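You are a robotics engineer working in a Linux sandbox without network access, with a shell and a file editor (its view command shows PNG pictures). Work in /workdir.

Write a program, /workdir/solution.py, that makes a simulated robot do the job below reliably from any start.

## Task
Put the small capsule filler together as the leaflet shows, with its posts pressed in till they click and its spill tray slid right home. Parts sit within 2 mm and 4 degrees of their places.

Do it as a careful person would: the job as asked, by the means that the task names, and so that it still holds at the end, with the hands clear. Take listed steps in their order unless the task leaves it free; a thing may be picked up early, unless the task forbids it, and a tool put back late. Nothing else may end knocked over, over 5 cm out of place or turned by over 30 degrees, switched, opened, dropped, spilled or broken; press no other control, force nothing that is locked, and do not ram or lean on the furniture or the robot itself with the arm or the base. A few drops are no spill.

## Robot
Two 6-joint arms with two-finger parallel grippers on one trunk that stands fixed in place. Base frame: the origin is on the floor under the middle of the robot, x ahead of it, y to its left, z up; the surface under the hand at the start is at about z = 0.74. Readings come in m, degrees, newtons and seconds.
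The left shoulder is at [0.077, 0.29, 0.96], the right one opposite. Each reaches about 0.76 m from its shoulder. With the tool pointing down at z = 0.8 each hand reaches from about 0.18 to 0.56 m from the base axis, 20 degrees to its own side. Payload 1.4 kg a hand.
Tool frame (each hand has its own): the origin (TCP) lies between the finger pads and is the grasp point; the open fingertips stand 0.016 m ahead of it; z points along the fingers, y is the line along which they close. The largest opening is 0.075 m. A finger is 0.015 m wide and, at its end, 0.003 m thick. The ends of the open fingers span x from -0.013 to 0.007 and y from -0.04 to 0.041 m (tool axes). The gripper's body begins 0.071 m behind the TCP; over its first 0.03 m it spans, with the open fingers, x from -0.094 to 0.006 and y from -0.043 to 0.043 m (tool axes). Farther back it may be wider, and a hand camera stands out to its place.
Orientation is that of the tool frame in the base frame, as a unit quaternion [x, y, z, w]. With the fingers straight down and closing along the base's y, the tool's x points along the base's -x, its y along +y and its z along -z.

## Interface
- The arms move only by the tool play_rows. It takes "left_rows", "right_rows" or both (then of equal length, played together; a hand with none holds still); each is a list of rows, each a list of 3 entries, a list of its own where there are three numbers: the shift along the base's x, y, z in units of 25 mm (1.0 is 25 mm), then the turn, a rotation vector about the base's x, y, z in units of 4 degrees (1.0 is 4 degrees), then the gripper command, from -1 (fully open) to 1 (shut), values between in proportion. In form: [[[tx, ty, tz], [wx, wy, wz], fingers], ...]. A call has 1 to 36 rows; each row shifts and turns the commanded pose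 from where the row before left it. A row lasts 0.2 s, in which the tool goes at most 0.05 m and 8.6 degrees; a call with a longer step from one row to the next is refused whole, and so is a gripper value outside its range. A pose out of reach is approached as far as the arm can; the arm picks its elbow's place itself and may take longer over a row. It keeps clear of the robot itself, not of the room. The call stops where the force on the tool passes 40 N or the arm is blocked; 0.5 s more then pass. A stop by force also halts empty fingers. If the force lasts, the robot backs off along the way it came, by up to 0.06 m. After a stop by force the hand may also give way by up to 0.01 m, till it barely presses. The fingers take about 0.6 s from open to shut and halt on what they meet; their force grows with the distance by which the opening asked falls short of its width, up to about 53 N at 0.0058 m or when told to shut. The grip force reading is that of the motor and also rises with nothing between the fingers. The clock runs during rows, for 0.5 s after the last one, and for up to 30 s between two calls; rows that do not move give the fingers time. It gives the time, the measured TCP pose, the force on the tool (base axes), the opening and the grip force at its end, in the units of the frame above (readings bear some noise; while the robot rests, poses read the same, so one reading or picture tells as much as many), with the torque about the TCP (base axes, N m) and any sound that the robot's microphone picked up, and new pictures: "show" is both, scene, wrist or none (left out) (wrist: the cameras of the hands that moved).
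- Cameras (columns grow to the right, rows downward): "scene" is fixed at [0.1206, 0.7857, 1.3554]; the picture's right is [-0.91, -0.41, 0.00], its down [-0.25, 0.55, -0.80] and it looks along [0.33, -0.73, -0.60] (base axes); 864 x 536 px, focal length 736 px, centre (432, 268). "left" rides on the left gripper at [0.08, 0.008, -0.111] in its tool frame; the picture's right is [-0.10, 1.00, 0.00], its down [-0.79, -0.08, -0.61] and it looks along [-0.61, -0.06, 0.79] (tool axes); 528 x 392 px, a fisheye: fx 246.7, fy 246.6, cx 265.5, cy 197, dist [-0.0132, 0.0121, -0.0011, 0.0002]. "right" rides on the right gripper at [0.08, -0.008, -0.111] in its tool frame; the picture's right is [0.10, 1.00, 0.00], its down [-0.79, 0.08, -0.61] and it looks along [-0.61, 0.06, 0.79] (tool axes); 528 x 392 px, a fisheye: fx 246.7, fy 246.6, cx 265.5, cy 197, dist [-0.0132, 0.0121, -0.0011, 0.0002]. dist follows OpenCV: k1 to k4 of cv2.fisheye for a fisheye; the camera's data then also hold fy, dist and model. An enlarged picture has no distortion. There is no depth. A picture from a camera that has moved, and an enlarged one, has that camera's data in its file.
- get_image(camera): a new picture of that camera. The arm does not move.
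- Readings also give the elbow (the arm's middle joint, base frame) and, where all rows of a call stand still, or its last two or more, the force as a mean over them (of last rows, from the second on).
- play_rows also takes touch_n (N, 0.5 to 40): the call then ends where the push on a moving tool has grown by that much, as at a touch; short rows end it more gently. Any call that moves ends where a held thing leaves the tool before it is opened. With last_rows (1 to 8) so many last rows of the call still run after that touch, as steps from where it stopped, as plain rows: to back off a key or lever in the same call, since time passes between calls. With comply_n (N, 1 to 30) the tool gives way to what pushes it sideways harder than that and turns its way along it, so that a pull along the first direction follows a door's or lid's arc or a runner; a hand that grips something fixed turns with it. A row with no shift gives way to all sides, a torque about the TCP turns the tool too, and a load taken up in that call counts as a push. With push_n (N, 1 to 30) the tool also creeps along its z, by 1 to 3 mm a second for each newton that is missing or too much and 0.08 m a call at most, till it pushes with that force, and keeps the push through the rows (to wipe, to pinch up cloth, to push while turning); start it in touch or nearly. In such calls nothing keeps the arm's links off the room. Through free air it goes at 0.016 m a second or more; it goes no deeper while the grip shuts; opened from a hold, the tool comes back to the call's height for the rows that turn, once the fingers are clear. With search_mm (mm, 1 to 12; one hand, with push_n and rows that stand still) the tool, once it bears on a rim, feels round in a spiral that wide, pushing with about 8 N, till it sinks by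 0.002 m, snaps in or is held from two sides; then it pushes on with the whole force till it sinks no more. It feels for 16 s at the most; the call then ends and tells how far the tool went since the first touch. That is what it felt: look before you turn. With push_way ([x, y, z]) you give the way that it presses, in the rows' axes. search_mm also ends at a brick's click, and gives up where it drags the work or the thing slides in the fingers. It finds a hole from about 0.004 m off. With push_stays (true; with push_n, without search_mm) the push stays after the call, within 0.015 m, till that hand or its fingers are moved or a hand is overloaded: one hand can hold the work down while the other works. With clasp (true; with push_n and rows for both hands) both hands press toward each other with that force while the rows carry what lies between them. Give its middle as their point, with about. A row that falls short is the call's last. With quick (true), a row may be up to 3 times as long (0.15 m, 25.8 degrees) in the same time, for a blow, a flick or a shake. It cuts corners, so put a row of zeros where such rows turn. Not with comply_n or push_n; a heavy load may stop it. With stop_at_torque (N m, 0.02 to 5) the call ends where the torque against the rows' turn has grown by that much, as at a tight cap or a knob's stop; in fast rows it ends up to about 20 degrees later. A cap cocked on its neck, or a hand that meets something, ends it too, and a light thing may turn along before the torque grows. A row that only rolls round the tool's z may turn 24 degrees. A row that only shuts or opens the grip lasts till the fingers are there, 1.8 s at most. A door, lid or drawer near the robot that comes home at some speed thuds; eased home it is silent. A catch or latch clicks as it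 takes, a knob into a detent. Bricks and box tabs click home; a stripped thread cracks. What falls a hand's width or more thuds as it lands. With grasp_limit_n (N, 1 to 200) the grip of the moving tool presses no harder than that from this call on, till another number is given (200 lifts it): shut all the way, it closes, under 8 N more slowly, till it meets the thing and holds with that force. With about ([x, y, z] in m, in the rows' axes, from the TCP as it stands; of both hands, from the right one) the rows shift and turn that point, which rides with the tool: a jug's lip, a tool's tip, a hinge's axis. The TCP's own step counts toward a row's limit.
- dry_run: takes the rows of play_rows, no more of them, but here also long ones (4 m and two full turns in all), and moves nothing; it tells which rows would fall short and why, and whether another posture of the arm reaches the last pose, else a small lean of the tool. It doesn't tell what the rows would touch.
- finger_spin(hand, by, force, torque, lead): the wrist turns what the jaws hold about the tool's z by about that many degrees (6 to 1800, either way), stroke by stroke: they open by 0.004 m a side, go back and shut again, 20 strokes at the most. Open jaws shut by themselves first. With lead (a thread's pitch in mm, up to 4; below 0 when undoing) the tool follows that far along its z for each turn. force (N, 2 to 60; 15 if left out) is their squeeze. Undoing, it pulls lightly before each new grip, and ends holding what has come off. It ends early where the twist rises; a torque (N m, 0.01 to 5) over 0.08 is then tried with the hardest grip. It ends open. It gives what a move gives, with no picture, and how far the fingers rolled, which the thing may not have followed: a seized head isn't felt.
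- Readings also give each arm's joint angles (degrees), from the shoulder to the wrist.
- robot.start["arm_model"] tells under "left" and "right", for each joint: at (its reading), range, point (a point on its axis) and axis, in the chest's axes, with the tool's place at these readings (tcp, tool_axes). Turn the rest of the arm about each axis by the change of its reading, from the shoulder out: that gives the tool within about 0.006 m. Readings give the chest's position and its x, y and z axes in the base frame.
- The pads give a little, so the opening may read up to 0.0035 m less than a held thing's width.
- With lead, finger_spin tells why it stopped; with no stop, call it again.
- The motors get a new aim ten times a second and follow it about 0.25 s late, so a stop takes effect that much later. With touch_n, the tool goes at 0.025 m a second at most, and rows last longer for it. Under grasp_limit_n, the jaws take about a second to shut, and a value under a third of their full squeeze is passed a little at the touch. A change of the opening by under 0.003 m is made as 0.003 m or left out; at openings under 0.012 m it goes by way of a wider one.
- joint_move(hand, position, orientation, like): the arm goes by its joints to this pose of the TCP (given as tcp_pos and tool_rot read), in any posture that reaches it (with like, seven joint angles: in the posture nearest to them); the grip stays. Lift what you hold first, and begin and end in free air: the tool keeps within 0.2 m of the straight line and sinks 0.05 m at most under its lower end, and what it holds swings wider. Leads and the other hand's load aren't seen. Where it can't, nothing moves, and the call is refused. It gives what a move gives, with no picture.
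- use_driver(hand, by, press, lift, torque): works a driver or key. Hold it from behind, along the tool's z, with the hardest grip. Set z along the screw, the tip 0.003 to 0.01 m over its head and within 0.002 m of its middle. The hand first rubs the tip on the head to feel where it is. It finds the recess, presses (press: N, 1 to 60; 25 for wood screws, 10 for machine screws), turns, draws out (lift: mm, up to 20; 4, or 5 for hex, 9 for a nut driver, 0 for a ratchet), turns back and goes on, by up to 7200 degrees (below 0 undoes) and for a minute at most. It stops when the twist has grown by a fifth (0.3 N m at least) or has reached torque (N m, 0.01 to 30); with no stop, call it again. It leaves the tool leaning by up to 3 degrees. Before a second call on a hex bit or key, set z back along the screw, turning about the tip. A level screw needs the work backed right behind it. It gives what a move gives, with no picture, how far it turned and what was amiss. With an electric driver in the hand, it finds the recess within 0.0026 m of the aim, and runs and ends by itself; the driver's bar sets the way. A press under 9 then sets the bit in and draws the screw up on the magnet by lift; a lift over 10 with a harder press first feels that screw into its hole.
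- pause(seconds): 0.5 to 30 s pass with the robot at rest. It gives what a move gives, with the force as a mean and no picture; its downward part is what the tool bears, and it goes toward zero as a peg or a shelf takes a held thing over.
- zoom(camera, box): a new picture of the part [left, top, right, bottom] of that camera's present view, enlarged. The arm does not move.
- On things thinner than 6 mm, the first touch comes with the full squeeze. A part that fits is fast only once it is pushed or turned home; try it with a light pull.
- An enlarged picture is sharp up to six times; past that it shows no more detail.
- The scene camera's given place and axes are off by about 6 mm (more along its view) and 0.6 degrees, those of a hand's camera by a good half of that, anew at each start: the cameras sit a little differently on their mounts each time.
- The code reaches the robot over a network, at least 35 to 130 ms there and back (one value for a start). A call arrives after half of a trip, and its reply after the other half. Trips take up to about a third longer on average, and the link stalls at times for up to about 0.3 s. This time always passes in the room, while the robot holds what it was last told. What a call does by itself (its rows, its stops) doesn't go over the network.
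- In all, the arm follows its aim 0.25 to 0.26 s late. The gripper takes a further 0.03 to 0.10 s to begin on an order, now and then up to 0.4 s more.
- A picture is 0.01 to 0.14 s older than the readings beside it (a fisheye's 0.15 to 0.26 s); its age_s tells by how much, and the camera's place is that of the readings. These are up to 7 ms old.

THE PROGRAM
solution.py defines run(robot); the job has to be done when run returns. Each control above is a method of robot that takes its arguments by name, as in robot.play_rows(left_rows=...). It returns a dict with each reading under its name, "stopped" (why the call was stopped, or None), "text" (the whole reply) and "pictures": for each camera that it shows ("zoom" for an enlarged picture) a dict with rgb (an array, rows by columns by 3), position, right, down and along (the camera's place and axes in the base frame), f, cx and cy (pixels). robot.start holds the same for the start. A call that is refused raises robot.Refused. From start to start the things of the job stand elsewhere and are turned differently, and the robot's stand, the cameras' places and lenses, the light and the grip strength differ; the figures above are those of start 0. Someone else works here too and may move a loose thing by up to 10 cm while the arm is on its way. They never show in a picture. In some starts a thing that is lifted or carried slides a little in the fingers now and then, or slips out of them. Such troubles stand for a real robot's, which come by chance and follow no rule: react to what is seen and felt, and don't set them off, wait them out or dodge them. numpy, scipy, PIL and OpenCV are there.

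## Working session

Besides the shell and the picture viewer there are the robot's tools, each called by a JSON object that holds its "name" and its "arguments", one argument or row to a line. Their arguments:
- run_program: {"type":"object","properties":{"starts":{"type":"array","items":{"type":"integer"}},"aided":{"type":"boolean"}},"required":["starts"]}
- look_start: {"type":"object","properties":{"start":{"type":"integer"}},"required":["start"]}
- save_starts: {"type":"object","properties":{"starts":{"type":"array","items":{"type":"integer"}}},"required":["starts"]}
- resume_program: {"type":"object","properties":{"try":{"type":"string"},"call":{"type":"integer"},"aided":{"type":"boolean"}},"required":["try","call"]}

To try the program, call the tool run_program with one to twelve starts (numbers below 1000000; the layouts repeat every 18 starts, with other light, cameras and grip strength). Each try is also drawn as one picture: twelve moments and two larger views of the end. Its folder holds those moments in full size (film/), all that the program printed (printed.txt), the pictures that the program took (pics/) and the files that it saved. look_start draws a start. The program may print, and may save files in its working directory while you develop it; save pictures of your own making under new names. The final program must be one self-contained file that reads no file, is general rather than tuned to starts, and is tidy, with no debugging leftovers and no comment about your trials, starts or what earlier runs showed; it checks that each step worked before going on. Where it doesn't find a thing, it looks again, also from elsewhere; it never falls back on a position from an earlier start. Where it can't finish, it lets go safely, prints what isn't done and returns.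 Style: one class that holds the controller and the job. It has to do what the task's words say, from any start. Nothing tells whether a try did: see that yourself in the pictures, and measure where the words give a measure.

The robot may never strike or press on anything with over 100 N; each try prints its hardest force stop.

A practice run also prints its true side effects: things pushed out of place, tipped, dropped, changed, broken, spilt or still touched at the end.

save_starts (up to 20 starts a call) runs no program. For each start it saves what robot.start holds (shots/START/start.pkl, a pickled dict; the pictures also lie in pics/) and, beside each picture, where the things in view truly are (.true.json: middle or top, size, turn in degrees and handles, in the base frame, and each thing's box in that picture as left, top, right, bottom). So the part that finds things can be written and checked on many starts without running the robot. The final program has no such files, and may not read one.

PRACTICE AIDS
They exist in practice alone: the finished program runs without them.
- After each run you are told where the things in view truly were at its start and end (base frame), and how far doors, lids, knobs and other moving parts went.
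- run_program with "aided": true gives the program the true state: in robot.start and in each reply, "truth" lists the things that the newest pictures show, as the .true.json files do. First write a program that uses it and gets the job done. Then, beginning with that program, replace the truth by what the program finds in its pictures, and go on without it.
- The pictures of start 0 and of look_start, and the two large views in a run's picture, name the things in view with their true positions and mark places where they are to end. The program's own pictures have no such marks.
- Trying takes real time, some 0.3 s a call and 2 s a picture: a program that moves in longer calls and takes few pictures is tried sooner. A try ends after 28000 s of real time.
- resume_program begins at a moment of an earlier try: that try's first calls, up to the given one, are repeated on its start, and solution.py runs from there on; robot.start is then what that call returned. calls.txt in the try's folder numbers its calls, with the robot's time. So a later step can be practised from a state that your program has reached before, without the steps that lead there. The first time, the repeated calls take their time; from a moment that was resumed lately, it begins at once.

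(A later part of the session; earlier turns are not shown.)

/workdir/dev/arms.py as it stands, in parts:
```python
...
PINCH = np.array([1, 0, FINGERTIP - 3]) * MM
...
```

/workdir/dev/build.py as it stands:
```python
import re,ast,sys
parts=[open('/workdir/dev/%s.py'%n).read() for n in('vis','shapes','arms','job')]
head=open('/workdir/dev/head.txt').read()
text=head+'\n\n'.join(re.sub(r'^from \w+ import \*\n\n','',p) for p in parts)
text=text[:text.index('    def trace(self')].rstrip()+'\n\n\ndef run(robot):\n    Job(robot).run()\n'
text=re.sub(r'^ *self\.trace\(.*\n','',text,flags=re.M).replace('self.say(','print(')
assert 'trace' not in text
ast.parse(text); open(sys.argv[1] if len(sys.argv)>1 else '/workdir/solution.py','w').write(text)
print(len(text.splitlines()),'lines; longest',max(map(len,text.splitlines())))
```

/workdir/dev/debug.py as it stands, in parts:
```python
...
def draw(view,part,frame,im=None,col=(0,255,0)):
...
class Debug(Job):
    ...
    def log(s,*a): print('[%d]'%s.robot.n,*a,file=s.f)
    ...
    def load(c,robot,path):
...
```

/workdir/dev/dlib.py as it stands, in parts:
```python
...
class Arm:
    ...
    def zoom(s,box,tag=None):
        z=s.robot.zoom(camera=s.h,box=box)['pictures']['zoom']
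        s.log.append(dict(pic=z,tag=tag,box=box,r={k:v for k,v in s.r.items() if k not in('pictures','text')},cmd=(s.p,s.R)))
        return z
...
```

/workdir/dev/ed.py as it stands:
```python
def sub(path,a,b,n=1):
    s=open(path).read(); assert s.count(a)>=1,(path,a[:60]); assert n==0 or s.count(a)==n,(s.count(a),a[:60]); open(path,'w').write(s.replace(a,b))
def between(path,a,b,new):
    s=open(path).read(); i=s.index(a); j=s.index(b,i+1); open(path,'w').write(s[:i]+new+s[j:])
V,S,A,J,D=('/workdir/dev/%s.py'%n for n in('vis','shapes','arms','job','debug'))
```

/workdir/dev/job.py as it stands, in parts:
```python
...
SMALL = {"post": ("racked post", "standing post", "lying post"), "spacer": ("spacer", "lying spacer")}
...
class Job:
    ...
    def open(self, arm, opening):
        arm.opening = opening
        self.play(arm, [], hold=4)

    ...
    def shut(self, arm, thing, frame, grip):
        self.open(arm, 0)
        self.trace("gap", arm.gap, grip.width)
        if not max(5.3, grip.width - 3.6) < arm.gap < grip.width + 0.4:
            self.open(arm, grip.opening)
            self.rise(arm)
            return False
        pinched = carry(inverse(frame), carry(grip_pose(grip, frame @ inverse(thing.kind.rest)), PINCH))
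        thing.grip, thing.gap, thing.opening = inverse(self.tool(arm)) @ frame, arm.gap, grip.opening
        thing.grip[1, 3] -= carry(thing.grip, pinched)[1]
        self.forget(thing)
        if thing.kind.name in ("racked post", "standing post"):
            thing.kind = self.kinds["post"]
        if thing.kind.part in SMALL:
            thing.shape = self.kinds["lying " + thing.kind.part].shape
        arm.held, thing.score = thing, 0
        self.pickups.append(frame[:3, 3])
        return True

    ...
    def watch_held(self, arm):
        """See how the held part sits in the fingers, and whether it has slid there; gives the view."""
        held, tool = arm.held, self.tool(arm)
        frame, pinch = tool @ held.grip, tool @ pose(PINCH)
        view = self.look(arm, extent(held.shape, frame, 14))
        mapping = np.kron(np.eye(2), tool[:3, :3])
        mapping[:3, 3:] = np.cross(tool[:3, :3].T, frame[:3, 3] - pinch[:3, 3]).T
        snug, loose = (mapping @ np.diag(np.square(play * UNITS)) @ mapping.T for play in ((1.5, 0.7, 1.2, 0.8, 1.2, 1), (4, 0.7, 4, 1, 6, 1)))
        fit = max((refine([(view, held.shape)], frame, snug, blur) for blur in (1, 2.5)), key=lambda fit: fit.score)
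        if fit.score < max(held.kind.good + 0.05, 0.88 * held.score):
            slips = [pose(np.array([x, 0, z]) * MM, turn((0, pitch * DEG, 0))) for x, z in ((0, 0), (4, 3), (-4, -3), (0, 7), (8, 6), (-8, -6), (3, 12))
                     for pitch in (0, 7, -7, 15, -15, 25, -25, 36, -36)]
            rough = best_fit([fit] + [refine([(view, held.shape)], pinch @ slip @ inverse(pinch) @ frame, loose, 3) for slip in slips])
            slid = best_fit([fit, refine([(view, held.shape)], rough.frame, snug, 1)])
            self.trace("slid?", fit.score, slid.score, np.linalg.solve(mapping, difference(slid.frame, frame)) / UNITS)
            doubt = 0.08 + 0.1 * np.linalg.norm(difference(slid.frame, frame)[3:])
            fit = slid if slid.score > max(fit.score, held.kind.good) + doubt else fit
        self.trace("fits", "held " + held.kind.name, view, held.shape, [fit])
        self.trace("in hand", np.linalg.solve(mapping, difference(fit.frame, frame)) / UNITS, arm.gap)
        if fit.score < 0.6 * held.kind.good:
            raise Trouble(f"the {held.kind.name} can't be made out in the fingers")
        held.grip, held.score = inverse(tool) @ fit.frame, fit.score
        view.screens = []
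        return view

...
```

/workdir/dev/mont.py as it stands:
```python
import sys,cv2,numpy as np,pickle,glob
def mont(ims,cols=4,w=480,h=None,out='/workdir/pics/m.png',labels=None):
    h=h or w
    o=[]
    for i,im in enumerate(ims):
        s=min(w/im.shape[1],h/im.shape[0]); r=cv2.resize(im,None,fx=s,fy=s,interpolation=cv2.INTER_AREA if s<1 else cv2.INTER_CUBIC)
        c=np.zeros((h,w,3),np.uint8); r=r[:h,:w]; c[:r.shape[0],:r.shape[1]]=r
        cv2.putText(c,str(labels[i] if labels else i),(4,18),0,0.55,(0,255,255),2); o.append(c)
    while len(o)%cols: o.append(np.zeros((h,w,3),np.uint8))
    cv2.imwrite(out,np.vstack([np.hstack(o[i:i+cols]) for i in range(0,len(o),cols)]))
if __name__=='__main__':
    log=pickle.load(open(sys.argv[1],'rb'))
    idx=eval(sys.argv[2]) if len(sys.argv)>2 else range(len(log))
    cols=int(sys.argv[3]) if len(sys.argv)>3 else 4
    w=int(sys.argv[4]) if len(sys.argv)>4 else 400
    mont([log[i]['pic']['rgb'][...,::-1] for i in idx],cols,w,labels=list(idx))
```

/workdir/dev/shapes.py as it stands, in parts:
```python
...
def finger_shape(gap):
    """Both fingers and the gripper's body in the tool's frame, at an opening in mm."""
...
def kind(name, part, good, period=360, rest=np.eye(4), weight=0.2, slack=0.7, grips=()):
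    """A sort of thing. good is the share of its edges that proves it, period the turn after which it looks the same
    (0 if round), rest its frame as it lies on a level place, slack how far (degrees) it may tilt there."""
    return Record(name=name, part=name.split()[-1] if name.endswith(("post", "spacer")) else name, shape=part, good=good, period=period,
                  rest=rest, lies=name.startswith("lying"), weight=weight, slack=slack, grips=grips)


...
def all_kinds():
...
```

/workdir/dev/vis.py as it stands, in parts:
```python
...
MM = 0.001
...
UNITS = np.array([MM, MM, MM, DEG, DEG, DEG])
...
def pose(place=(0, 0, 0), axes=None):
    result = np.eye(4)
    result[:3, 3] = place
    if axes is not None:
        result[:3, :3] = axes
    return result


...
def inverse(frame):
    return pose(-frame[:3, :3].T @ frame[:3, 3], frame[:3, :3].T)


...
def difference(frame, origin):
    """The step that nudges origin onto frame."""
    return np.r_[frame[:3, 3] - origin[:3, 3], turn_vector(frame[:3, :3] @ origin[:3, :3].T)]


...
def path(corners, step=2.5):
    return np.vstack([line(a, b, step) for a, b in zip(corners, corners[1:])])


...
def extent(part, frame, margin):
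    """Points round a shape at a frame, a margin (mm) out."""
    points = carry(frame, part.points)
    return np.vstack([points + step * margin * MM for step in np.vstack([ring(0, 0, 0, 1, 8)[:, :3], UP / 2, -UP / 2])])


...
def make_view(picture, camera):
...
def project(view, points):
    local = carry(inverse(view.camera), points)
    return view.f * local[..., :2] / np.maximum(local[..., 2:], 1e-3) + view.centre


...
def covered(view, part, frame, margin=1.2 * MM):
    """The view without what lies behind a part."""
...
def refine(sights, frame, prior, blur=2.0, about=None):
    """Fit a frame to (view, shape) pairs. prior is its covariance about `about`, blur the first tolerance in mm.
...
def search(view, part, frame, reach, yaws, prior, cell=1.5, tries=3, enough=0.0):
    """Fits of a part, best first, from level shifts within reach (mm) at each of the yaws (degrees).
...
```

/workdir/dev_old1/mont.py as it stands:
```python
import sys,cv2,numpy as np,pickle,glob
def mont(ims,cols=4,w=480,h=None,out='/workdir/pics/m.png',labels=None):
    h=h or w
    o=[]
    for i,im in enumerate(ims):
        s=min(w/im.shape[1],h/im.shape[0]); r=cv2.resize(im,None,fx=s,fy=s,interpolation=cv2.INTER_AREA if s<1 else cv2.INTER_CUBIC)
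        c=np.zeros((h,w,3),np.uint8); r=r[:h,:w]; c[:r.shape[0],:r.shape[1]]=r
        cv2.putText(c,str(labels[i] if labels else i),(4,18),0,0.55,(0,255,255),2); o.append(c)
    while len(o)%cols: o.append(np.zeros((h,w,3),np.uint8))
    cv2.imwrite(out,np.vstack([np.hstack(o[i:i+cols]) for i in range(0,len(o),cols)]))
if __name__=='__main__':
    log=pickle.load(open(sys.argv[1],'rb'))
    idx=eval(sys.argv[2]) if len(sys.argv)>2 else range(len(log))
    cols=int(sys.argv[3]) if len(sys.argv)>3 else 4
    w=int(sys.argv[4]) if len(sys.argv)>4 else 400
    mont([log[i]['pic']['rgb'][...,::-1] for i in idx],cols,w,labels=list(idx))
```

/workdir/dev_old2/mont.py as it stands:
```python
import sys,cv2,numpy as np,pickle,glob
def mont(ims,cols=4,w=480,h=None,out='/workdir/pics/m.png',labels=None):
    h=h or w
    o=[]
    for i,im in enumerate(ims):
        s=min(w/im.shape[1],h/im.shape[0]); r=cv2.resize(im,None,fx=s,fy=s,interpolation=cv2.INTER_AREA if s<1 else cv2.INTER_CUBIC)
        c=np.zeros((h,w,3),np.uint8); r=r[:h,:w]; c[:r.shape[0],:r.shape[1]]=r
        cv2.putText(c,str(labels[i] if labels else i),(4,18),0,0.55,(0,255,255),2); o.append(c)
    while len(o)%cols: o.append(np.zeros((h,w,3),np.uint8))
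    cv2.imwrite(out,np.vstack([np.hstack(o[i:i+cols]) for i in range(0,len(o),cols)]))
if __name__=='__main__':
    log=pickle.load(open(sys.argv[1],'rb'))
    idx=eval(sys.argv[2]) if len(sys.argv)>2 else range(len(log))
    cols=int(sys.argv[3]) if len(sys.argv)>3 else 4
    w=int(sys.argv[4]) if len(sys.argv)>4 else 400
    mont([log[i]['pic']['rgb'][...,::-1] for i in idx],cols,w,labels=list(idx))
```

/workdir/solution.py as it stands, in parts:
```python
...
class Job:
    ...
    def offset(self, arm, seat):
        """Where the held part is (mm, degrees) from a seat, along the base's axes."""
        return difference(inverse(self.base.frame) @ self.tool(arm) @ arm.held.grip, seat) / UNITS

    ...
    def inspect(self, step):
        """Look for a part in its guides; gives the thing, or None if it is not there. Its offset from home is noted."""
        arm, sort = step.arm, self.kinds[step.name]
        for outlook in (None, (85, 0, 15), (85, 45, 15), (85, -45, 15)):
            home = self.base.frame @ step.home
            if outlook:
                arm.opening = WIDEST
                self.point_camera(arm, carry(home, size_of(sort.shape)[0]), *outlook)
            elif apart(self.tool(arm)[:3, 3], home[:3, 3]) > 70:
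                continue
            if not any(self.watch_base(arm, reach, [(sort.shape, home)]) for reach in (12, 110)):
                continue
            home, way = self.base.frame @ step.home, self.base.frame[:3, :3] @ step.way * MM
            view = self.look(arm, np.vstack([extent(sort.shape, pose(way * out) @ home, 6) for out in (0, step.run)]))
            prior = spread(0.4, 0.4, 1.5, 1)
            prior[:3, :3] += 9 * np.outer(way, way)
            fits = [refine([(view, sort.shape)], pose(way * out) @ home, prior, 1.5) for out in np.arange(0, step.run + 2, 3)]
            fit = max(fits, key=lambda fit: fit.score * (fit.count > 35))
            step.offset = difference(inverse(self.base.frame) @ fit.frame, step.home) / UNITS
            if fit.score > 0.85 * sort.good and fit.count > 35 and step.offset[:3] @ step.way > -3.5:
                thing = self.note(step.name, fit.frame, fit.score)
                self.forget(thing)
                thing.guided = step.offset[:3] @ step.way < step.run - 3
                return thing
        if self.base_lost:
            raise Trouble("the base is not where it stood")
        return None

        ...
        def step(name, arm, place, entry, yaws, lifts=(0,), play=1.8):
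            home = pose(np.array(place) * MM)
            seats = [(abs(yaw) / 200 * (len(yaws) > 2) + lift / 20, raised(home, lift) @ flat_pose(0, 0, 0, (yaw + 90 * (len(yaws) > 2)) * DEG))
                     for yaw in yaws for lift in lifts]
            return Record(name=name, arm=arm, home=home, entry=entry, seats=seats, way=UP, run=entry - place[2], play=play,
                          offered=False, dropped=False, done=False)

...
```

{"name": "run_program", "arguments": {
  "starts": [117],
  "aided": true
}}

```text
start 117: the program ran to its end; ended at 910 s after 513 calls; force stops 0; side effects: none; picture: runs/058_start117/film.png
truly, at the start (base frame, m): filler base middle [0.463, -0.085, 0.751], turned -53.0 degrees; spill tray middle [0.336, 0.168, 0.753], turned -83.0 degrees; spacer middle [0.318, 0.279, 0.753], turned 10.0 degrees; spacer middle [0.352, 0.086, 0.753], turned 81.0 degrees; spacer middle [0.435, 0.19, 0.753], turned -110.0 degrees; spacer middle [0.56, 0.205, 0.746], turned -82.0 degrees; narrow body plate middle [0.389, -0.337, 0.748], turned -91.0 degrees; narrow middle plate middle [0.471, -0.339, 0.748], turned -91.0 degrees; narrow capping plate middle [0.307, -0.336, 0.75], turned -91.0 degrees; narrow tamper middle [0.465, -0.458, 0.761], turned -162.0 degrees; guide post middle [0.473, 0.269, 0.777], turned -83.0 degrees; guide post middle [0.48, 0.213, 0.777], turned -83.0 degrees; guide post middle [0.486, 0.158, 0.777], turned -83.0 degrees; guide post middle [0.493, 0.102, 0.777], turned -83.0 degrees; plate tray middle [0.389, -0.373, 0.744], turned -91.0 degrees; post tray middle [0.399, 0.175, 0.747], turned -83.0 degrees
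truly, at the end (base frame, m): filler base middle [0.341, -0.068, 0.751], turned -136.0 degrees; spill tray middle [0.333, -0.059, 0.765], turned -136.0 degrees; spacer middle [0.308, -0.124, 0.768], turned -32.0 degrees; spacer middle [0.286, -0.1, 0.768], turned 68.0 degrees; spacer middle [0.375, -0.014, 0.768], turned -140.0 degrees; spacer middle [0.396, -0.036, 0.768], turned 6.0 degrees; narrow body plate middle [0.341, -0.068, 0.782], turned -136.0 degrees; narrow middle plate middle [0.341, -0.068, 0.791], turned 44.0 degrees; narrow capping plate middle [0.341, -0.069, 0.801], turned -136.0 degrees; narrow tamper middle [0.34, -0.069, 0.814], turned -136.0 degrees; guide post middle [0.397, -0.036, 0.78], turned -124.0 degrees; guide post middle [0.308, -0.123, 0.78], turned -119.0 degrees; guide post middle [0.374, -0.013, 0.78], turned -111.0 degrees; guide post middle [0.286, -0.1, 0.78], turned -104.0 degrees; plate tray middle [0.389, -0.373, 0.744], turned -91.0 degrees; post tray middle [0.399, 0.175, 0.747], turned -83.0 degrees
```

```bash
cd /workdir; cp dev/build_057.py solution.py; sed -n '/saved step12/,$p' runs/058_start117/log.txt | grep -v trim | cut -c1-150 | head -70
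```

```text
[480] saved step12
[480] cpu 91 real 613 sim 857
[480] grip tamper 0.17 0 8
[482] #200 tamper 0.84 0.83 0.83 (470.1 -453.9 740.6 yaw 17.9 tilt 0.8) 176 f698 x82..447 y3..528
[482] grip tamper 0.18 0 8
[484] #201 tamper 0.85 0.85 0.85 (470.4 -454.6 741.1 yaw 18.0 tilt 0.8) 174 f714 x81..447 y3..530
[486] #202 tamper 0.86 0.86 0.86 (470.5 -453.6 740.1 yaw 18.0 tilt 0.6) 150 f793 x93..437 y1..528
[489] at grip [-0.04  0.14  0.42  0.07 -0.33 -0.09]
[490] gap 12.2 13
[492] #203 held tamper 0.82 (469.6 -452.5 762.2 yaw 18.0 tilt 0.6) 114 f692 x71..458 y2..528
[492] in hand [ 0.31 -0.06 -0.35 -0.13 -0.93  0.07] 12.2
[492] bring 0.16
[494] #204 held tamper 0.76 (340.0 -65.3 827.7 yaw 44.6 tilt 1.4) 116 f691 x72..456 y5..528
[494] in hand [ 0.7   0.04  0.61 -0.1   1.45 -0.05] 12.2
[495] #205 assembly 0.54 (341.9 -62.1 739.9 yaw -135.2 tilt 0.5) 748 f451 x84..444 y5..530
[497] slid? 0.67 0.69 [ 0.13 -0.2  -0.17 -1.04  0.56 -0.13]
[497] #206 held tamper 0.67 (340.1 -63.9 812.0 yaw 45.1 tilt 0.2) 116 f697 x68..459 y4..529
[497] in hand [ 0.07  0.01 -0.07 -0.13  0.32 -0.13] 12.2
[498] #207 assembly 0.54 (341.9 -62.3 740.0 yaw -135.2 tilt 0.4) 810 f503 x105..422 y4..529
[500] lined up 10.0 [-0.95 -0.31 10.38 -0.03  0.53  0.53]
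[501] dipped 10.0 [ 1.42 -1.1   6.67 -0.1  -0.19  0.61]
[502] lowered 2.0 [ 1.78  0.16  1.97  0.03 -0.01  0.03]
[503] #208 held tamper 0.65 (340.7 -64.1 799.1 yaw 44.9 tilt 0.3) 116 f697 x68..461 y4..529
[503] in hand [ 0.    0.02 -0.09  0.02  0.06 -0.11] 12.2
[504] #209 assembly 0.51 (342.9 -63.2 739.8 yaw -135.2 tilt 0.7) 740 f482 x100..426 y5..529
[505] lowered 1 [ 1.07 -0.11  1.32 -0.05 -0.14  0.14]
[508] #210 assembly 0.48 (343.4 -63.1 740.7 yaw -135.1 tilt 0.4) 554 f470 x90..438 y2..528
[509] #211 set tamper 0.67 (343.0 -62.8 794.7 yaw -134.9 tilt 0.9) 136 f844 x109..418 y4..530
[509] lies [-0.21 -0.23 -3.06 -0.56  0.58  0.14]
[509] DONE
[513] VERDICT GOOD n=13 worst=1.5 [] cpu 97 real 658 sim 910
```

```bash
cd /workdir/dev; cat > t28.py <<'E'
from debug import *
from mont import mont
import json,glob
d='/workdir/runs/057_start117'
calls=[l.split() for l in open(d+'/calls.txt')]; z=[int(c[0]) for c in calls if c[-1]=='zoom']
P=dict(zip(z,sorted(glob.glob(d+'/pics/*zoom.png'),key=lambda p:int(os.path.basename(p).split('_')[0]))))
S=pickle.load(open('/workdir/runs/058_start117/step12.state','rb')); arm=S['right']
ref=pickle.load(open('/workdir/runs/058_start117/dbg/203.pkl','rb'))
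tool0=ref['camera']@inverse(arm.mount); grip0=inverse(tool0)@ref['frame']
class Off(Job):
    def __init__(s): s.kinds=all_kinds()
    def tool(s,arm): return tool0
    def look(s,arm,pts,screened=True):
        f=P[s.n]; j=json.load(open(f[:-4]+'.json')); j['rgb']=cv2.imread(f)[...,::-1].copy()
        v=covered(make_view(j,ref['camera']),finger_shape(12.2),tool0); v.screens=[]; p=project(v,pts); s.box='y%d..%d'%(p[:,1].min(),p[:,1].max()); return v
    def trace(s,what,*a):
        if what=='fits': s.im=draw(a[1],a[2],a[3][0].frame); s.sc=a[3][0].score
        if what=='slid?': s.sl='slid? %.2f %.2f %s'%a
if __name__=='__main__':
  s=Off(); k=s.kinds['tamper']; arm.held=Record(kind=k,shape=k.shape,grip=grip0,score=0); arm.gap=12.2
  held=[513]+[n for n in z if 513<n<881 and n+1 in z]
  ims=[];lab=[]
  for n in held[:int(sys.argv[1])]:
    s.n=n; s.sl=''; s.watch_held(arm); print(n,'%.2f'%s.sc,s.box,difference(arm.held.grip,grip0)/UNITS,s.sl); ims.append(s.im);lab.append(n)
  mont(ims[:12],6,320,labels=lab[:12])
E
python3 t28.py 22
```

```text
513 0.81 y-15..517 [-0.77 -0.11 -1.36  0.09  0.44 -0.15] 
515 0.71 y-6..523 [ 0.74  0.69 -3.18 -0.87 -0.09 -0.27] slid? 0.71 0.74 [ 0.18  0.11  4.16 -0.11 -1.16 -0.06]
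518 0.72 y-1..528 [ 1.92  1.08 -7.2  -0.67  0.36  0.07] 
521 0.71 y0..531 [ 2.61  1.16 -9.02 -0.41  0.73  0.1 ] 
524 0.70 y-1..529 [ 2.67  1.05 -9.24  0.07  0.75  0.09] 
539 0.73 y-1..532 [  3.57   1.17 -11.53   0.33   1.72  -0.06] 
543 0.69 y-2..533 [  3.4    1.02 -10.39   0.45   1.96   0.  ] 
546 0.70 y-1..533 [  3.66   1.01 -10.77   0.54   2.26  -0.03] 
549 0.64 y-2..533 [  3.85   1.08 -11.6    0.54   2.24  -0.25] 
564 0.69 y-2..535 [  4.1    1.15 -11.97   0.4    2.66  -0.08] 
568 0.69 y-2..536 [  4.35   1.11 -11.53   0.43   3.27  -0.01] 
571 0.70 y-3..533 [  4.37   1.08 -11.56   0.55   3.32  -0.03] 
574 0.70 y-3..533 [  4.41   1.08 -11.46   0.48   3.44  -0.02] 
589 0.67 y-2..535 [  5.45   1.2  -13.52   0.33   4.97  -0.05] 
593 0.67 y-3..535 [  5.85   1.27 -13.76   0.23   5.54  -0.06] 
596 0.67 y-4..534 [  5.9    1.29 -13.66   0.25   5.65  -0.03] 
599 0.65 y-4..534 [  5.95   1.27 -13.72   0.25   5.72  -0.07] 
614 0.68 y-4..536 [  5.9    1.33 -13.87   0.2    5.83  -0.09] 
618 0.67 y-6..537 [  6.01   1.32 -13.94   0.14   5.98  -0.11] 
621 0.66 y-7..537 [  5.96   1.33 -13.92   0.12   5.93  -0.07] 
624 0.68 y-7..537 [  5.76   1.25 -13.37   0.34   5.86  -0.08] 
639 0.69 y-6..536 [  6.28   1.15 -13.54   0.46   6.8    0.11] 
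```

View /workdir/pics/m.png

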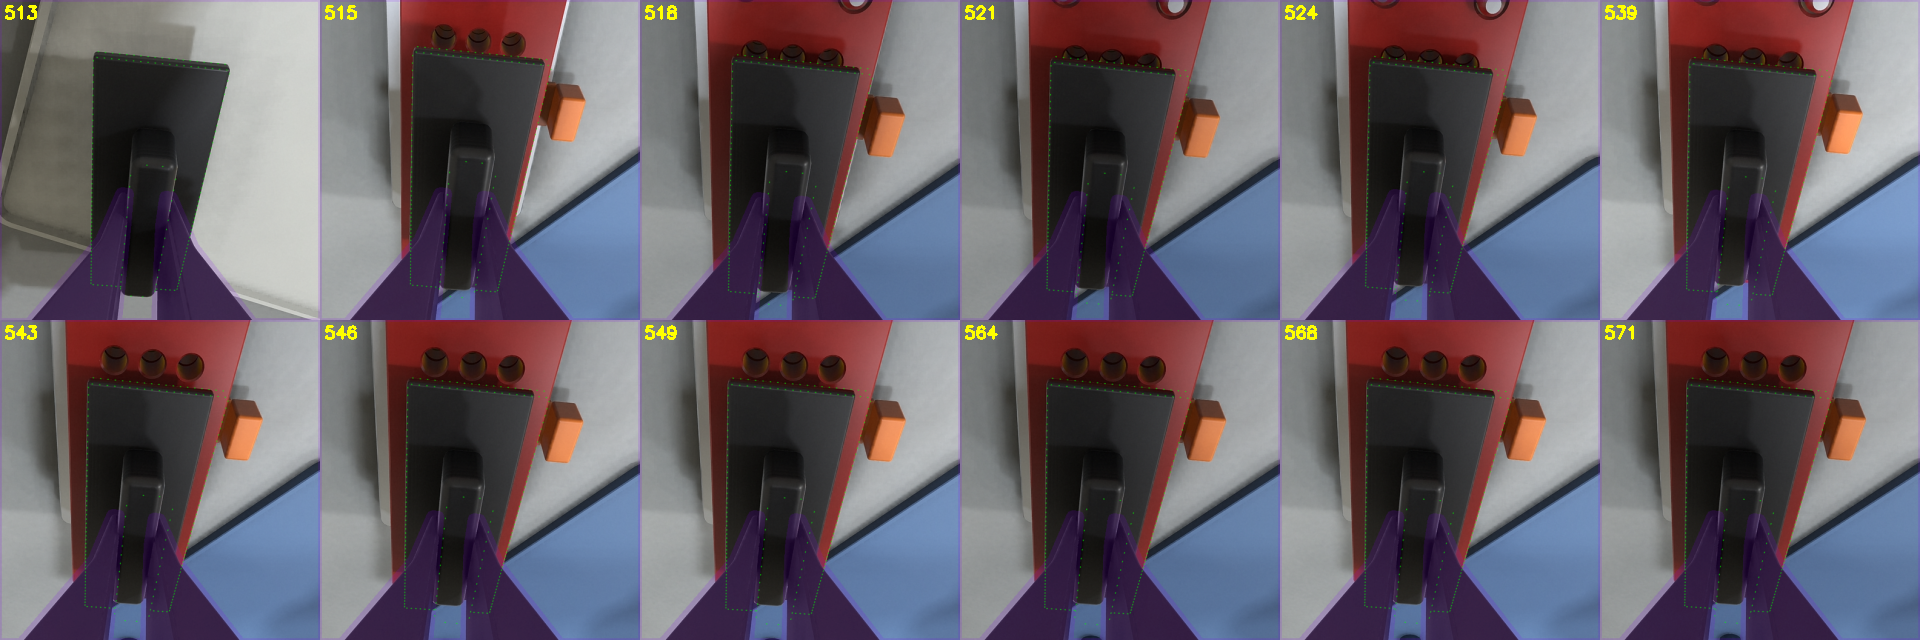

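```bash
cd /workdir/dev; cat > t29.py <<'E'
from t28 import *
s=Off(); k=s.kinds['tamper']; arm.held=Record(kind=k,shape=k.shape,grip=grip0,score=0); arm.gap=12.2
held=[513]+[n for n in z if 513<n<881 and n+1 in z]
for n in held[:26]:
    s.n=n; s.sl=''; s.watch_held(arm)
    if n==513: first=arm.held.grip.copy()
    frame=tool0@first; pinch=tool0@pose(PINCH)
    mapping = np.kron(np.eye(2), tool0[:3, :3]); mapping[:3, 3:] = np.cross(tool0[:3, :3].T, frame[:3, 3] - pinch[:3, 3]).T
    snug=mapping @ np.diag(np.square((1.5, 0.7, 1.2, 0.8, 1.2, 1) * UNITS)) @ mapping.T
    v=s.look(arm,extent(k.shape,frame,14))
    F=[refine([(v,k.shape)],frame,snug,b) for b in (0.5,1,2.5)]
    print(n,'%.2f'%s.sc,(difference(arm.held.grip,first)/UNITS)[:3],'|',*['%.2f %s'%(f.score,(difference(inverse(tool0)@f.frame,first)/UNITS)[:3]) for f in F])
E
python3 t29.py; grep -n "^def edge_peaks" -A22 vis.py
```

```text
513 0.81 [0. 0. 0.] | 0.82 [ 0.03 -0.01 -0.06] 0.81 [ 0.05 -0.01 -0.06] 0.81 [ 0.05 -0.01 -0.06]
515 0.71 [ 1.51  0.8  -1.82] | 0.70 [ 1.55  0.81 -1.73] 0.70 [ 1.55  0.82 -1.66] 0.71 [ 1.51  0.8  -1.82]
518 0.72 [ 2.68  1.19 -5.84] | 0.64 [-1.18 -0.27  2.34] 0.63 [ 0.27 -0.1   3.01] 0.68 [-0.3  -0.27  2.37]
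521 0.71 [ 3.37  1.27 -7.66] | 0.64 [-0.96 -0.26  2.45] 0.62 [ 0.27 -0.14  2.92] 0.68 [-0.26 -0.27  2.36]
524 0.70 [ 3.44  1.15 -7.88] | 0.62 [-0.58 -0.25  2.63] 0.68 [-0.19 -0.26  2.4 ] 0.67 [-0.2  -0.26  2.42]
539 0.73 [  4.34   1.27 -10.17] | 0.62 [-0.33 -0.26  1.53] 0.73 [ 1.06 -0.23  1.87] 0.73 [ 1.06 -0.23  1.87]
543 0.69 [ 4.17  1.13 -9.03] | 0.62 [-0.24 -0.28  1.53] 0.72 [ 1.12 -0.24  1.85] 0.72 [ 1.1  -0.25  1.82]
546 0.70 [ 4.43  1.12 -9.41] | 0.62 [-0.03 -0.27  1.65] 0.71 [ 1.05 -0.24  1.8 ] 0.71 [ 1.05 -0.24  1.81]
549 0.64 [  4.62   1.19 -10.24] | 0.62 [-0.52 -0.28  1.45] 0.72 [ 1.18 -0.25  1.81] 0.72 [ 1.15 -0.27  1.75]
564 0.69 [  4.87   1.26 -10.61] | 0.54 [-0.2  -0.23  1.37] 0.56 [-0.06 -0.23  1.35] 0.71 [ 1.56 -0.21  1.58]
568 0.69 [  5.11   1.21 -10.17] | 0.64 [ 0.63 -0.24  1.47] 0.71 [ 1.56 -0.24  1.54] 0.70 [ 1.59 -0.22  1.59]
571 0.70 [  5.14   1.18 -10.21] | 0.53 [-0.29 -0.27  1.22] 0.54 [-0.15 -0.25  1.23] 0.64 [ 0.71 -0.25  1.55]
574 0.70 [  5.18   1.18 -10.1 ] | 0.54 [ 0.01 -0.26  1.3 ] 0.53 [-0.02 -0.25  1.27] 0.71 [ 1.61 -0.23  1.6 ]
589 0.67 [  6.22   1.31 -12.16] | 0.51 [-1.05 -0.28  1.33] 0.63 [ 1.51 -0.44  1.49] 0.64 [ 1.53 -0.44  1.49]
593 0.67 [  6.62   1.38 -12.4 ] | 0.51 [-0.85 -0.3   1.02] 0.67 [ 1.47 -0.44  1.45] 0.65 [ 1.48 -0.43  1.39]
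596 0.67 [  6.67   1.39 -12.3 ] | 0.51 [-0.47 -0.28  0.52] 0.67 [ 1.52 -0.44  1.46] 0.67 [ 1.5  -0.44  1.45]
599 0.65 [  6.72   1.38 -12.37] | 0.50 [-1.18 -0.2   0.98] 0.62 [ 1.31 -0.43  1.33] 0.63 [ 1.37 -0.43  1.32]
614 0.68 [  6.66   1.44 -12.51] | 0.50 [-0.84 -0.17  0.38] 0.62 [ 1.63 -0.36  1.26] 0.61 [ 1.56 -0.35  1.32]
618 0.67 [  6.78   1.43 -12.58] | 0.49 [-1.02 -0.08  0.9 ] 0.55 [ 1.16 -0.19  1.02] 0.56 [ 1.46 -0.3   1.29]
621 0.66 [  6.73   1.44 -12.56] | 0.49 [-1.04 -0.07  0.63] 0.58 [ 1.44 -0.33  1.37] 0.58 [ 1.52 -0.35  1.31]
624 0.68 [  6.53   1.35 -12.02] | 0.49 [-1.08 -0.1   0.97] 0.58 [ 1.57 -0.33  1.29] 0.58 [ 1.6  -0.32  1.25]
639 0.69 [  7.05   1.26 -12.18] | 0.55 [-1.21 -0.35  1.66] 0.64 [ 0.96 -0.41  1.61] 0.62 [ 1.01 -0.39  1.41]
643 0.72 [  7.11   1.27 -12.02] | 0.54 [-1.27 -0.42  1.35] 0.62 [ 0.83 -0.44  1.54] 0.74 [ 2.02 -0.33  0.78]
646 0.72 [  7.41   1.3  -12.03] | 0.53 [-1.23 -0.43  1.43] 0.65 [ 0.93 -0.24  1.84] 0.59 [ 1.11 -0.34  1.13]
649 0.69 [  7.6    1.3  -12.43] | 0.54 [-1.3  -0.23  1.48] 0.61 [ 0.75 -0.27  1.54] 0.74 [ 2.   -0.33  0.78]
656 0.70 [  8.6    1.46 -13.28] | 0.57 [-0.57 -0.19  0.98] 0.75 [ 1.63 -0.2   0.9 ] 0.76 [ 1.57 -0.23  0.82]
267:def edge_peaks(view, pixels, normals, span):
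268-    """Offsets and strengths (0 to 1) of the picture's edges across each model edge."""
269-    offsets = np.arange(-span - 2, span + 2.1, 1.0)
270-    along = np.c_[normals[:, 1], -normals[:, 0]]
271-    profile = 0
272-    for slide in (-1.5, 0, 1.5):
273-        spots = ((pixels + slide * along)[:, None] + offsets[:, None] * normals[:, None]).astype(np.float32)
274-        profile = profile + cv2.remap(view.tone, spots[..., 0], spots[..., 1], cv2.INTER_LINEAR,
275-                                      borderMode=cv2.BORDER_REPLICATE) / 3
276-    slope = np.linalg.norm(profile[:, 2:] - profile[:, :-2], axis=2)
277-    before, middle, after = slope[:, :-2], slope[:, 1:-1], slope[:, 2:]
278-    places = offsets[2:-2] + 0.5 * ((before - after) / np.minimum(before - 2 * middle + after, -1e-9)).clip(-1, 1)
279-    strength = middle ** 2 / (middle ** 2 + view.floor ** 2) * (middle / (middle + 0.1) + 1) / 2
280-    return places, strength * ((middle >= before) & (middle > after))
281-
282-
283-def spread(shift, lift, tilt, yaw):
284-    """A covariance from deviations in mm and degrees."""
285-    return np.diag(np.square(np.array([shift, shift, lift, tilt, tilt, yaw]) * UNITS))
286-
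287-
288-def refine(sights, frame, prior, blur=2.0, about=None):
289-    """Fit a frame to (view, shape) pairs. prior is its covariance about `about`, blur the first tolerance in mm.
```

```bash
cd /workdir/dev; cp job.py job_057.py; python3 - <<'E'
from ed import *
sub(J,'''        fit = max((refine([(view, held.shape)], frame, snug, blur) for blur in (1, 2.5)), key=lambda fit: fit.score)
''','''        fits = [refine([(view, held.shape)], tool @ grip, snug, blur) for grip in (held.grip, held.anchor) for blur in (1, 2.5)]
        fit = max(fits, key=lambda fit: fit.score - 0.012 * min(10, np.linalg.norm((fit.frame - tool @ held.anchor)[:3, 3]) / MM))
''')
sub(J,'''            fit = slid if slid.score > max(fit.score, held.kind.good) + doubt else fit
''','''            if slid.score > max(fit.score, held.kind.good) + doubt:
                fit, held.anchor = slid, inverse(tool) @ slid.frame
''')
sub(J,'''        """See how the held part sits in the fingers, and whether it has slid there; gives the view."""
''','''        """See how the held part sits in the fingers, and whether it has slid there; gives the view.

        Fits near its last sure grip are preferred, so that edges behind the part can't lead the estimate away."""
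''')
sub(J,"arm.held, thing.score = thing, 0","arm.held, thing.score, thing.anchor = thing, 0, thing.grip")
E
sed -i 's/grip=grip0,score=0)/grip=grip0,anchor=grip0,score=0)/' t28.py; python3 t28.py 60 | cut -c1-120 | awk 'NR<14 || NR%4==0'
cat > t30.py <<'E'
from debug import *
import glob,re,job_057
from multiprocessing import Pool
def chain(a):
    d,side,items=a; S=pickle.load(open(sorted(glob.glob(d+'/*.state'))[0],'rb')); arm=S[side]; K=all_kinds(); out=[]
    for cls in (job_057.Job,Job):
        class Off(cls):
            def __init__(s): pass
            def tool(s,arm): return s.t
            def look(s,arm,pts,screened=True): return s.v
        s=Off(); R=[]
        for i,(k,name) in enumerate(items):
            p=pickle.load(open('%s/dbg/%03d.pkl'%(d,k),'rb'))
            v=make_view(dict(rgb=p['rgb'],f=p['f'],cx=p['centre'][0]+.5,cy=p['centre'][1]+.5),p['camera']); v.clear=np.unpackbits(p['clear'])[:v.clear.size].reshape(v.clear.shape)
            s.v,s.t=v,p['camera']@inverse(arm.mount)
            if i==0:
                g=inverse(s.t)@p['frame']; kd=K[name]; sh=K['lying '+kd.part].shape if kd.part in SMALL else kd.shape
                arm.held=Record(kind=kd,shape=sh,grip=g,anchor=g,score=0)
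            try: s.watch_held(arm)
            except Trouble: pass
            R.append((arm.held.grip.copy(),arm.held.score))
        out.append(R)
    D=[np.linalg.norm(difference(a[0],b[0])[:3])/MM for a,b in zip(*out)]
    return d,items,D,[[('%.2f'%x[1],(difference(x[0],g)/UNITS).round(1)[[0,2,4]].tolist()) for x in R] for R in out]
jobs=[]
for lg in sorted(glob.glob('/workdir/runs/0[3-5]*_start*/log.txt')):
    d=lg[:-8]; cur=[]
    if not glob.glob(d+'/*.state'): continue
    for l in list(open(lg))+['] gap ']:
        m=re.search(r'#(\d+) held ([a-z ]+) [\d.]+',l)
        if m and os.path.exists('%s/dbg/%03d.pkl'%(d,int(m[1]))): cur.append((int(m[1]),m[2]))
        if '] gap ' in l:
            if len(cur)>2 and 'lying' not in cur[0][1]: jobs.append((d,'right' if 'plate' in cur[0][1] or cur[0][1]=='tamper' else 'left',cur))
            cur=[]
print(len(jobs))
with Pool(6) as P:
    n=0
    for d,items,D,R in P.imap(chain,jobs):
        n+=len(D)
        if max(D)>1.5: i=int(np.argmax(D)); print(d.split('/')[-1],items[i],'%d/%d'%(i,len(D)),'%.1f'%max(D),'old',R[0][i],'new',R[1][i],'last',R[0][-1],R[1][-1])
print(n)
E
nproc; time timeout 550 python3 t30.py 2>&1 | tail -50
```

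```text
513 0.81 y-15..517 [-0.77 -0.11 -1.36  0.09  0.44 -0.15] 
515 0.71 y-6..523 [-0.69 -0.08  2.23  0.01 -0.37 -0.32] slid? 0.71 0.74 [ 0.18  0.11  4.16 -0.11 -1.16 -0.06]
518 0.65 y3..516 [-0.77 -0.02  2.22 -0.02 -0.55 -0.37] 
521 0.63 y9..510 [-0.65 -0.28  1.56  0.24 -0.65 -0.14] 
524 0.68 y8..506 [-0.98 -0.37  1.09  0.39 -1.5  -0.04] 
539 0.73 y9..511 [ 0.29 -0.33  0.62  0.3   1.02  0.03] 
543 0.72 y8..505 [ 0.35 -0.34  0.57  0.32  1.14  0.01] 
546 0.71 y8..508 [ 0.28 -0.34  0.52  0.33  0.98  0.02] 
549 0.73 y8..508 [ 0.4  -0.35  0.52  0.32  1.23  0.  ] 
564 0.72 y8..508 [ 1.02 -0.34  0.43  0.35  2.45  0.02] 
568 0.71 y8..506 [ 0.83 -0.34  0.26  0.3   2.06  0.05] 
571 0.72 y8..507 [ 0.84 -0.35  0.24  0.3   2.09  0.05] 
574 0.73 y8..507 [ 0.86 -0.35  0.27  0.31  2.15  0.04] 
596 0.77 y9..503 [ 2.36 -0.48 -0.08  0.65  5.31  0.02] 
621 0.76 y5..503 [ 2.97 -0.39 -0.2   0.44  6.54 -0.01] 
646 0.71 y6..505 [ 2.07 -0.01  1.06  0.06  5.24 -0.3 ] 
663 0.73 y17..510 [ 1.44  0.16  1.15 -0.23  4.12 -0.29] 
680 0.75 y16..510 [ 0.84 -0.23 -0.6   0.18  2.42  0.01] 
707 0.72 y7..518 [ 0.59 -0.26 -0.11  0.28  2.01 -0.11] 
728 0.77 y17..516 [ 1.38 -0.47 -0.55  0.59  3.54 -0.09] 
753 0.78 y17..511 [ 1.71 -0.43 -0.62  0.51  4.31 -0.07] 
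778 0.77 y17..517 [ 1.75 -0.47 -0.83  0.56  4.47 -0.04] 
803 0.71 y17..515 [ 1.57 -0.29 -0.82  0.25  4.1  -0.09] 
828 0.78 y17..513 [ 1.3  -0.38 -0.85  0.45  3.55 -0.08] 
853 0.74 y13..514 [ 1.37 -0.29 -0.87  0.29  3.71 -0.1 ] 
2
421
034_start14 (208, 'tamper') 3/4 1.6 old ('0.68', [0.7, -0.7, 0.7]) new ('0.70', [-0.1, 0.6, 0.1]) last ('0.68', [0.7, -0.7, 0.7]) ('0.70', [-0.1, 0.6, 0.1])
037_start20 (198, 'tamper') 3/4 2.3 old ('0.62', [0.3, 1.5, 1.0]) new ('0.66', [-1.0, -0.4, -1.9]) last ('0.62', [0.3, 1.5, 1.0]) ('0.66', [-1.0, -0.4, -1.9])
037_start22 (202, 'tamper') 2/4 1.6 old ('0.62', [1.0, -1.1, 1.3]) new ('0.64', [0.2, 0.3, 0.5]) last ('0.69', [1.4, -1.3, 0.5]) ('0.70', [0.6, -0.3, -0.2])
058_start117 (208, 'tamper') 3/4 2.6 old ('0.64', [1.6, 0.2, 2.0]) new ('0.64', [-0.6, -1.0, -1.4]) last ('0.64', [1.6, 0.2, 2.0]) ('0.64', [-0.6, -1.0, -1.4])
1879
real	4m26.308s
user	8m35.041s
sys	0m10.469s
```

```bash
cd /workdir/dev; cat > t31.py <<'E'
import glob,re,numpy as np,collections
np.set_printoptions(precision=2,suppress=True,linewidth=200)
R=collections.defaultdict(list); rej=collections.Counter()
for lg in sorted(glob.glob('/workdir/runs/0[3-5]*_start*/log.txt')):
    L=list(open(lg))
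    for a,b in zip(L,L[1:]):
        m=re.search(r'#\d+ set ([a-z ]+) ([\d.]+)',a)
        if m:
            if ' lies ' in b: R[m[1]].append([float(m[2])]+[float(x) for x in b.split('lies')[1].strip(' []\n').split()])
            else: rej[m[1]]+=1
for k,v in R.items():
    v=np.array(v); c=2 if k=='spill tray' else 3
    print(k,len(v),'rejected',rej[k],'score',np.percentile(v[:,0],[0,5,50]),'way',np.percentile(v[:,c],[0,2,10,50,90,98,100]),'tilt',np.percentile(np.abs(v[:,4:6]).max(1),[50,95,100]))
E
python3 t31.py
```

```text
spill tray 70 rejected 12 score [0.6  0.61 0.68] way [-1.86 -0.84 -0.54 -0.17  0.05  0.11  0.17] tilt [0.46 0.77 0.92]
post 146 rejected 26 score [0.45 0.49 0.6 ] way [-1.41 -0.75 -0.57 -0.15  0.26  0.57  1.54] tilt [0.27 0.65 0.77]
spacer 131 rejected 11 score [0.47 0.57 0.69] way [-2.42 -1.32 -0.63  0.11  0.71  1.72  5.14] tilt [0.18 0.43 0.65]
blue plate 38 rejected 16 score [0.66 0.72 0.81] way [-1.04 -0.66 -0.36 -0.01  0.31  0.53  0.57] tilt [0.27 0.53 0.63]
yellow plate 32 rejected 7 score [0.65 0.68 0.82] way [-0.6  -0.59 -0.51 -0.23  0.08  0.27  0.36] tilt [0.28 0.74 0.86]
red plate 32 rejected 6 score [0.7  0.71 0.79] way [-1.13 -1.02 -0.68  0.1   0.34  0.6   0.84] tilt [0.49 1.32 1.54]
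tamper 30 rejected 7 score [0.51 0.6  0.66] way [-3.06 -2.41 -1.93 -1.11  0.76  1.8   1.91] tilt [1.27 1.87 2.28]
```

```bash
cd /workdir/dev; python3 - <<'E'
from ed import *
sub(J,"step.offset[:3] @ step.way > -3.5:","step.offset[:3] @ step.way > -max(3.5, 1.7 * step.play):")
E
python3 build.py; cp ../solution.py build_059.py; diff build_057.py build_059.py; python3 -c "
import sys; sys.path.insert(0,'/workdir'); import solution"
```

```text
1890 lines; longest 153
1351c1351
<         arm.held, thing.score = thing, 0
---
>         arm.held, thing.score, thing.anchor = thing, 0, thing.grip
1562c1562,1564
<         """See how the held part sits in the fingers, and whether it has slid there; gives the view."""
---
>         """See how the held part sits in the fingers, and whether it has slid there; gives the view.
> 
>         Fits near its last sure grip are preferred, so that edges behind the part can't lead the estimate away."""
1569c1571,1572
<         fit = max((refine([(view, held.shape)], frame, snug, blur) for blur in (1, 2.5)), key=lambda fit: fit.score)
---
>         fits = [refine([(view, held.shape)], tool @ grip, snug, blur) for grip in (held.grip, held.anchor) for blur in (1, 2.5)]
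>         fit = max(fits, key=lambda fit: fit.score - 0.012 * min(10, np.linalg.norm((fit.frame - tool @ held.anchor)[:3, 3]) / MM))
1576c1579,1580
<             fit = slid if slid.score > max(fit.score, held.kind.good) + doubt else fit
---
>             if slid.score > max(fit.score, held.kind.good) + doubt:
>                 fit, held.anchor = slid, inverse(tool) @ slid.frame
1748c1752
<             if fit.score > 0.85 * sort.good and fit.count > 35 and step.offset[:3] @ step.way > -3.5:
---
>             if fit.score > 0.85 * sort.good and fit.count > 35 and step.offset[:3] @ step.way > -max(3.5, 1.7 * step.play):
```

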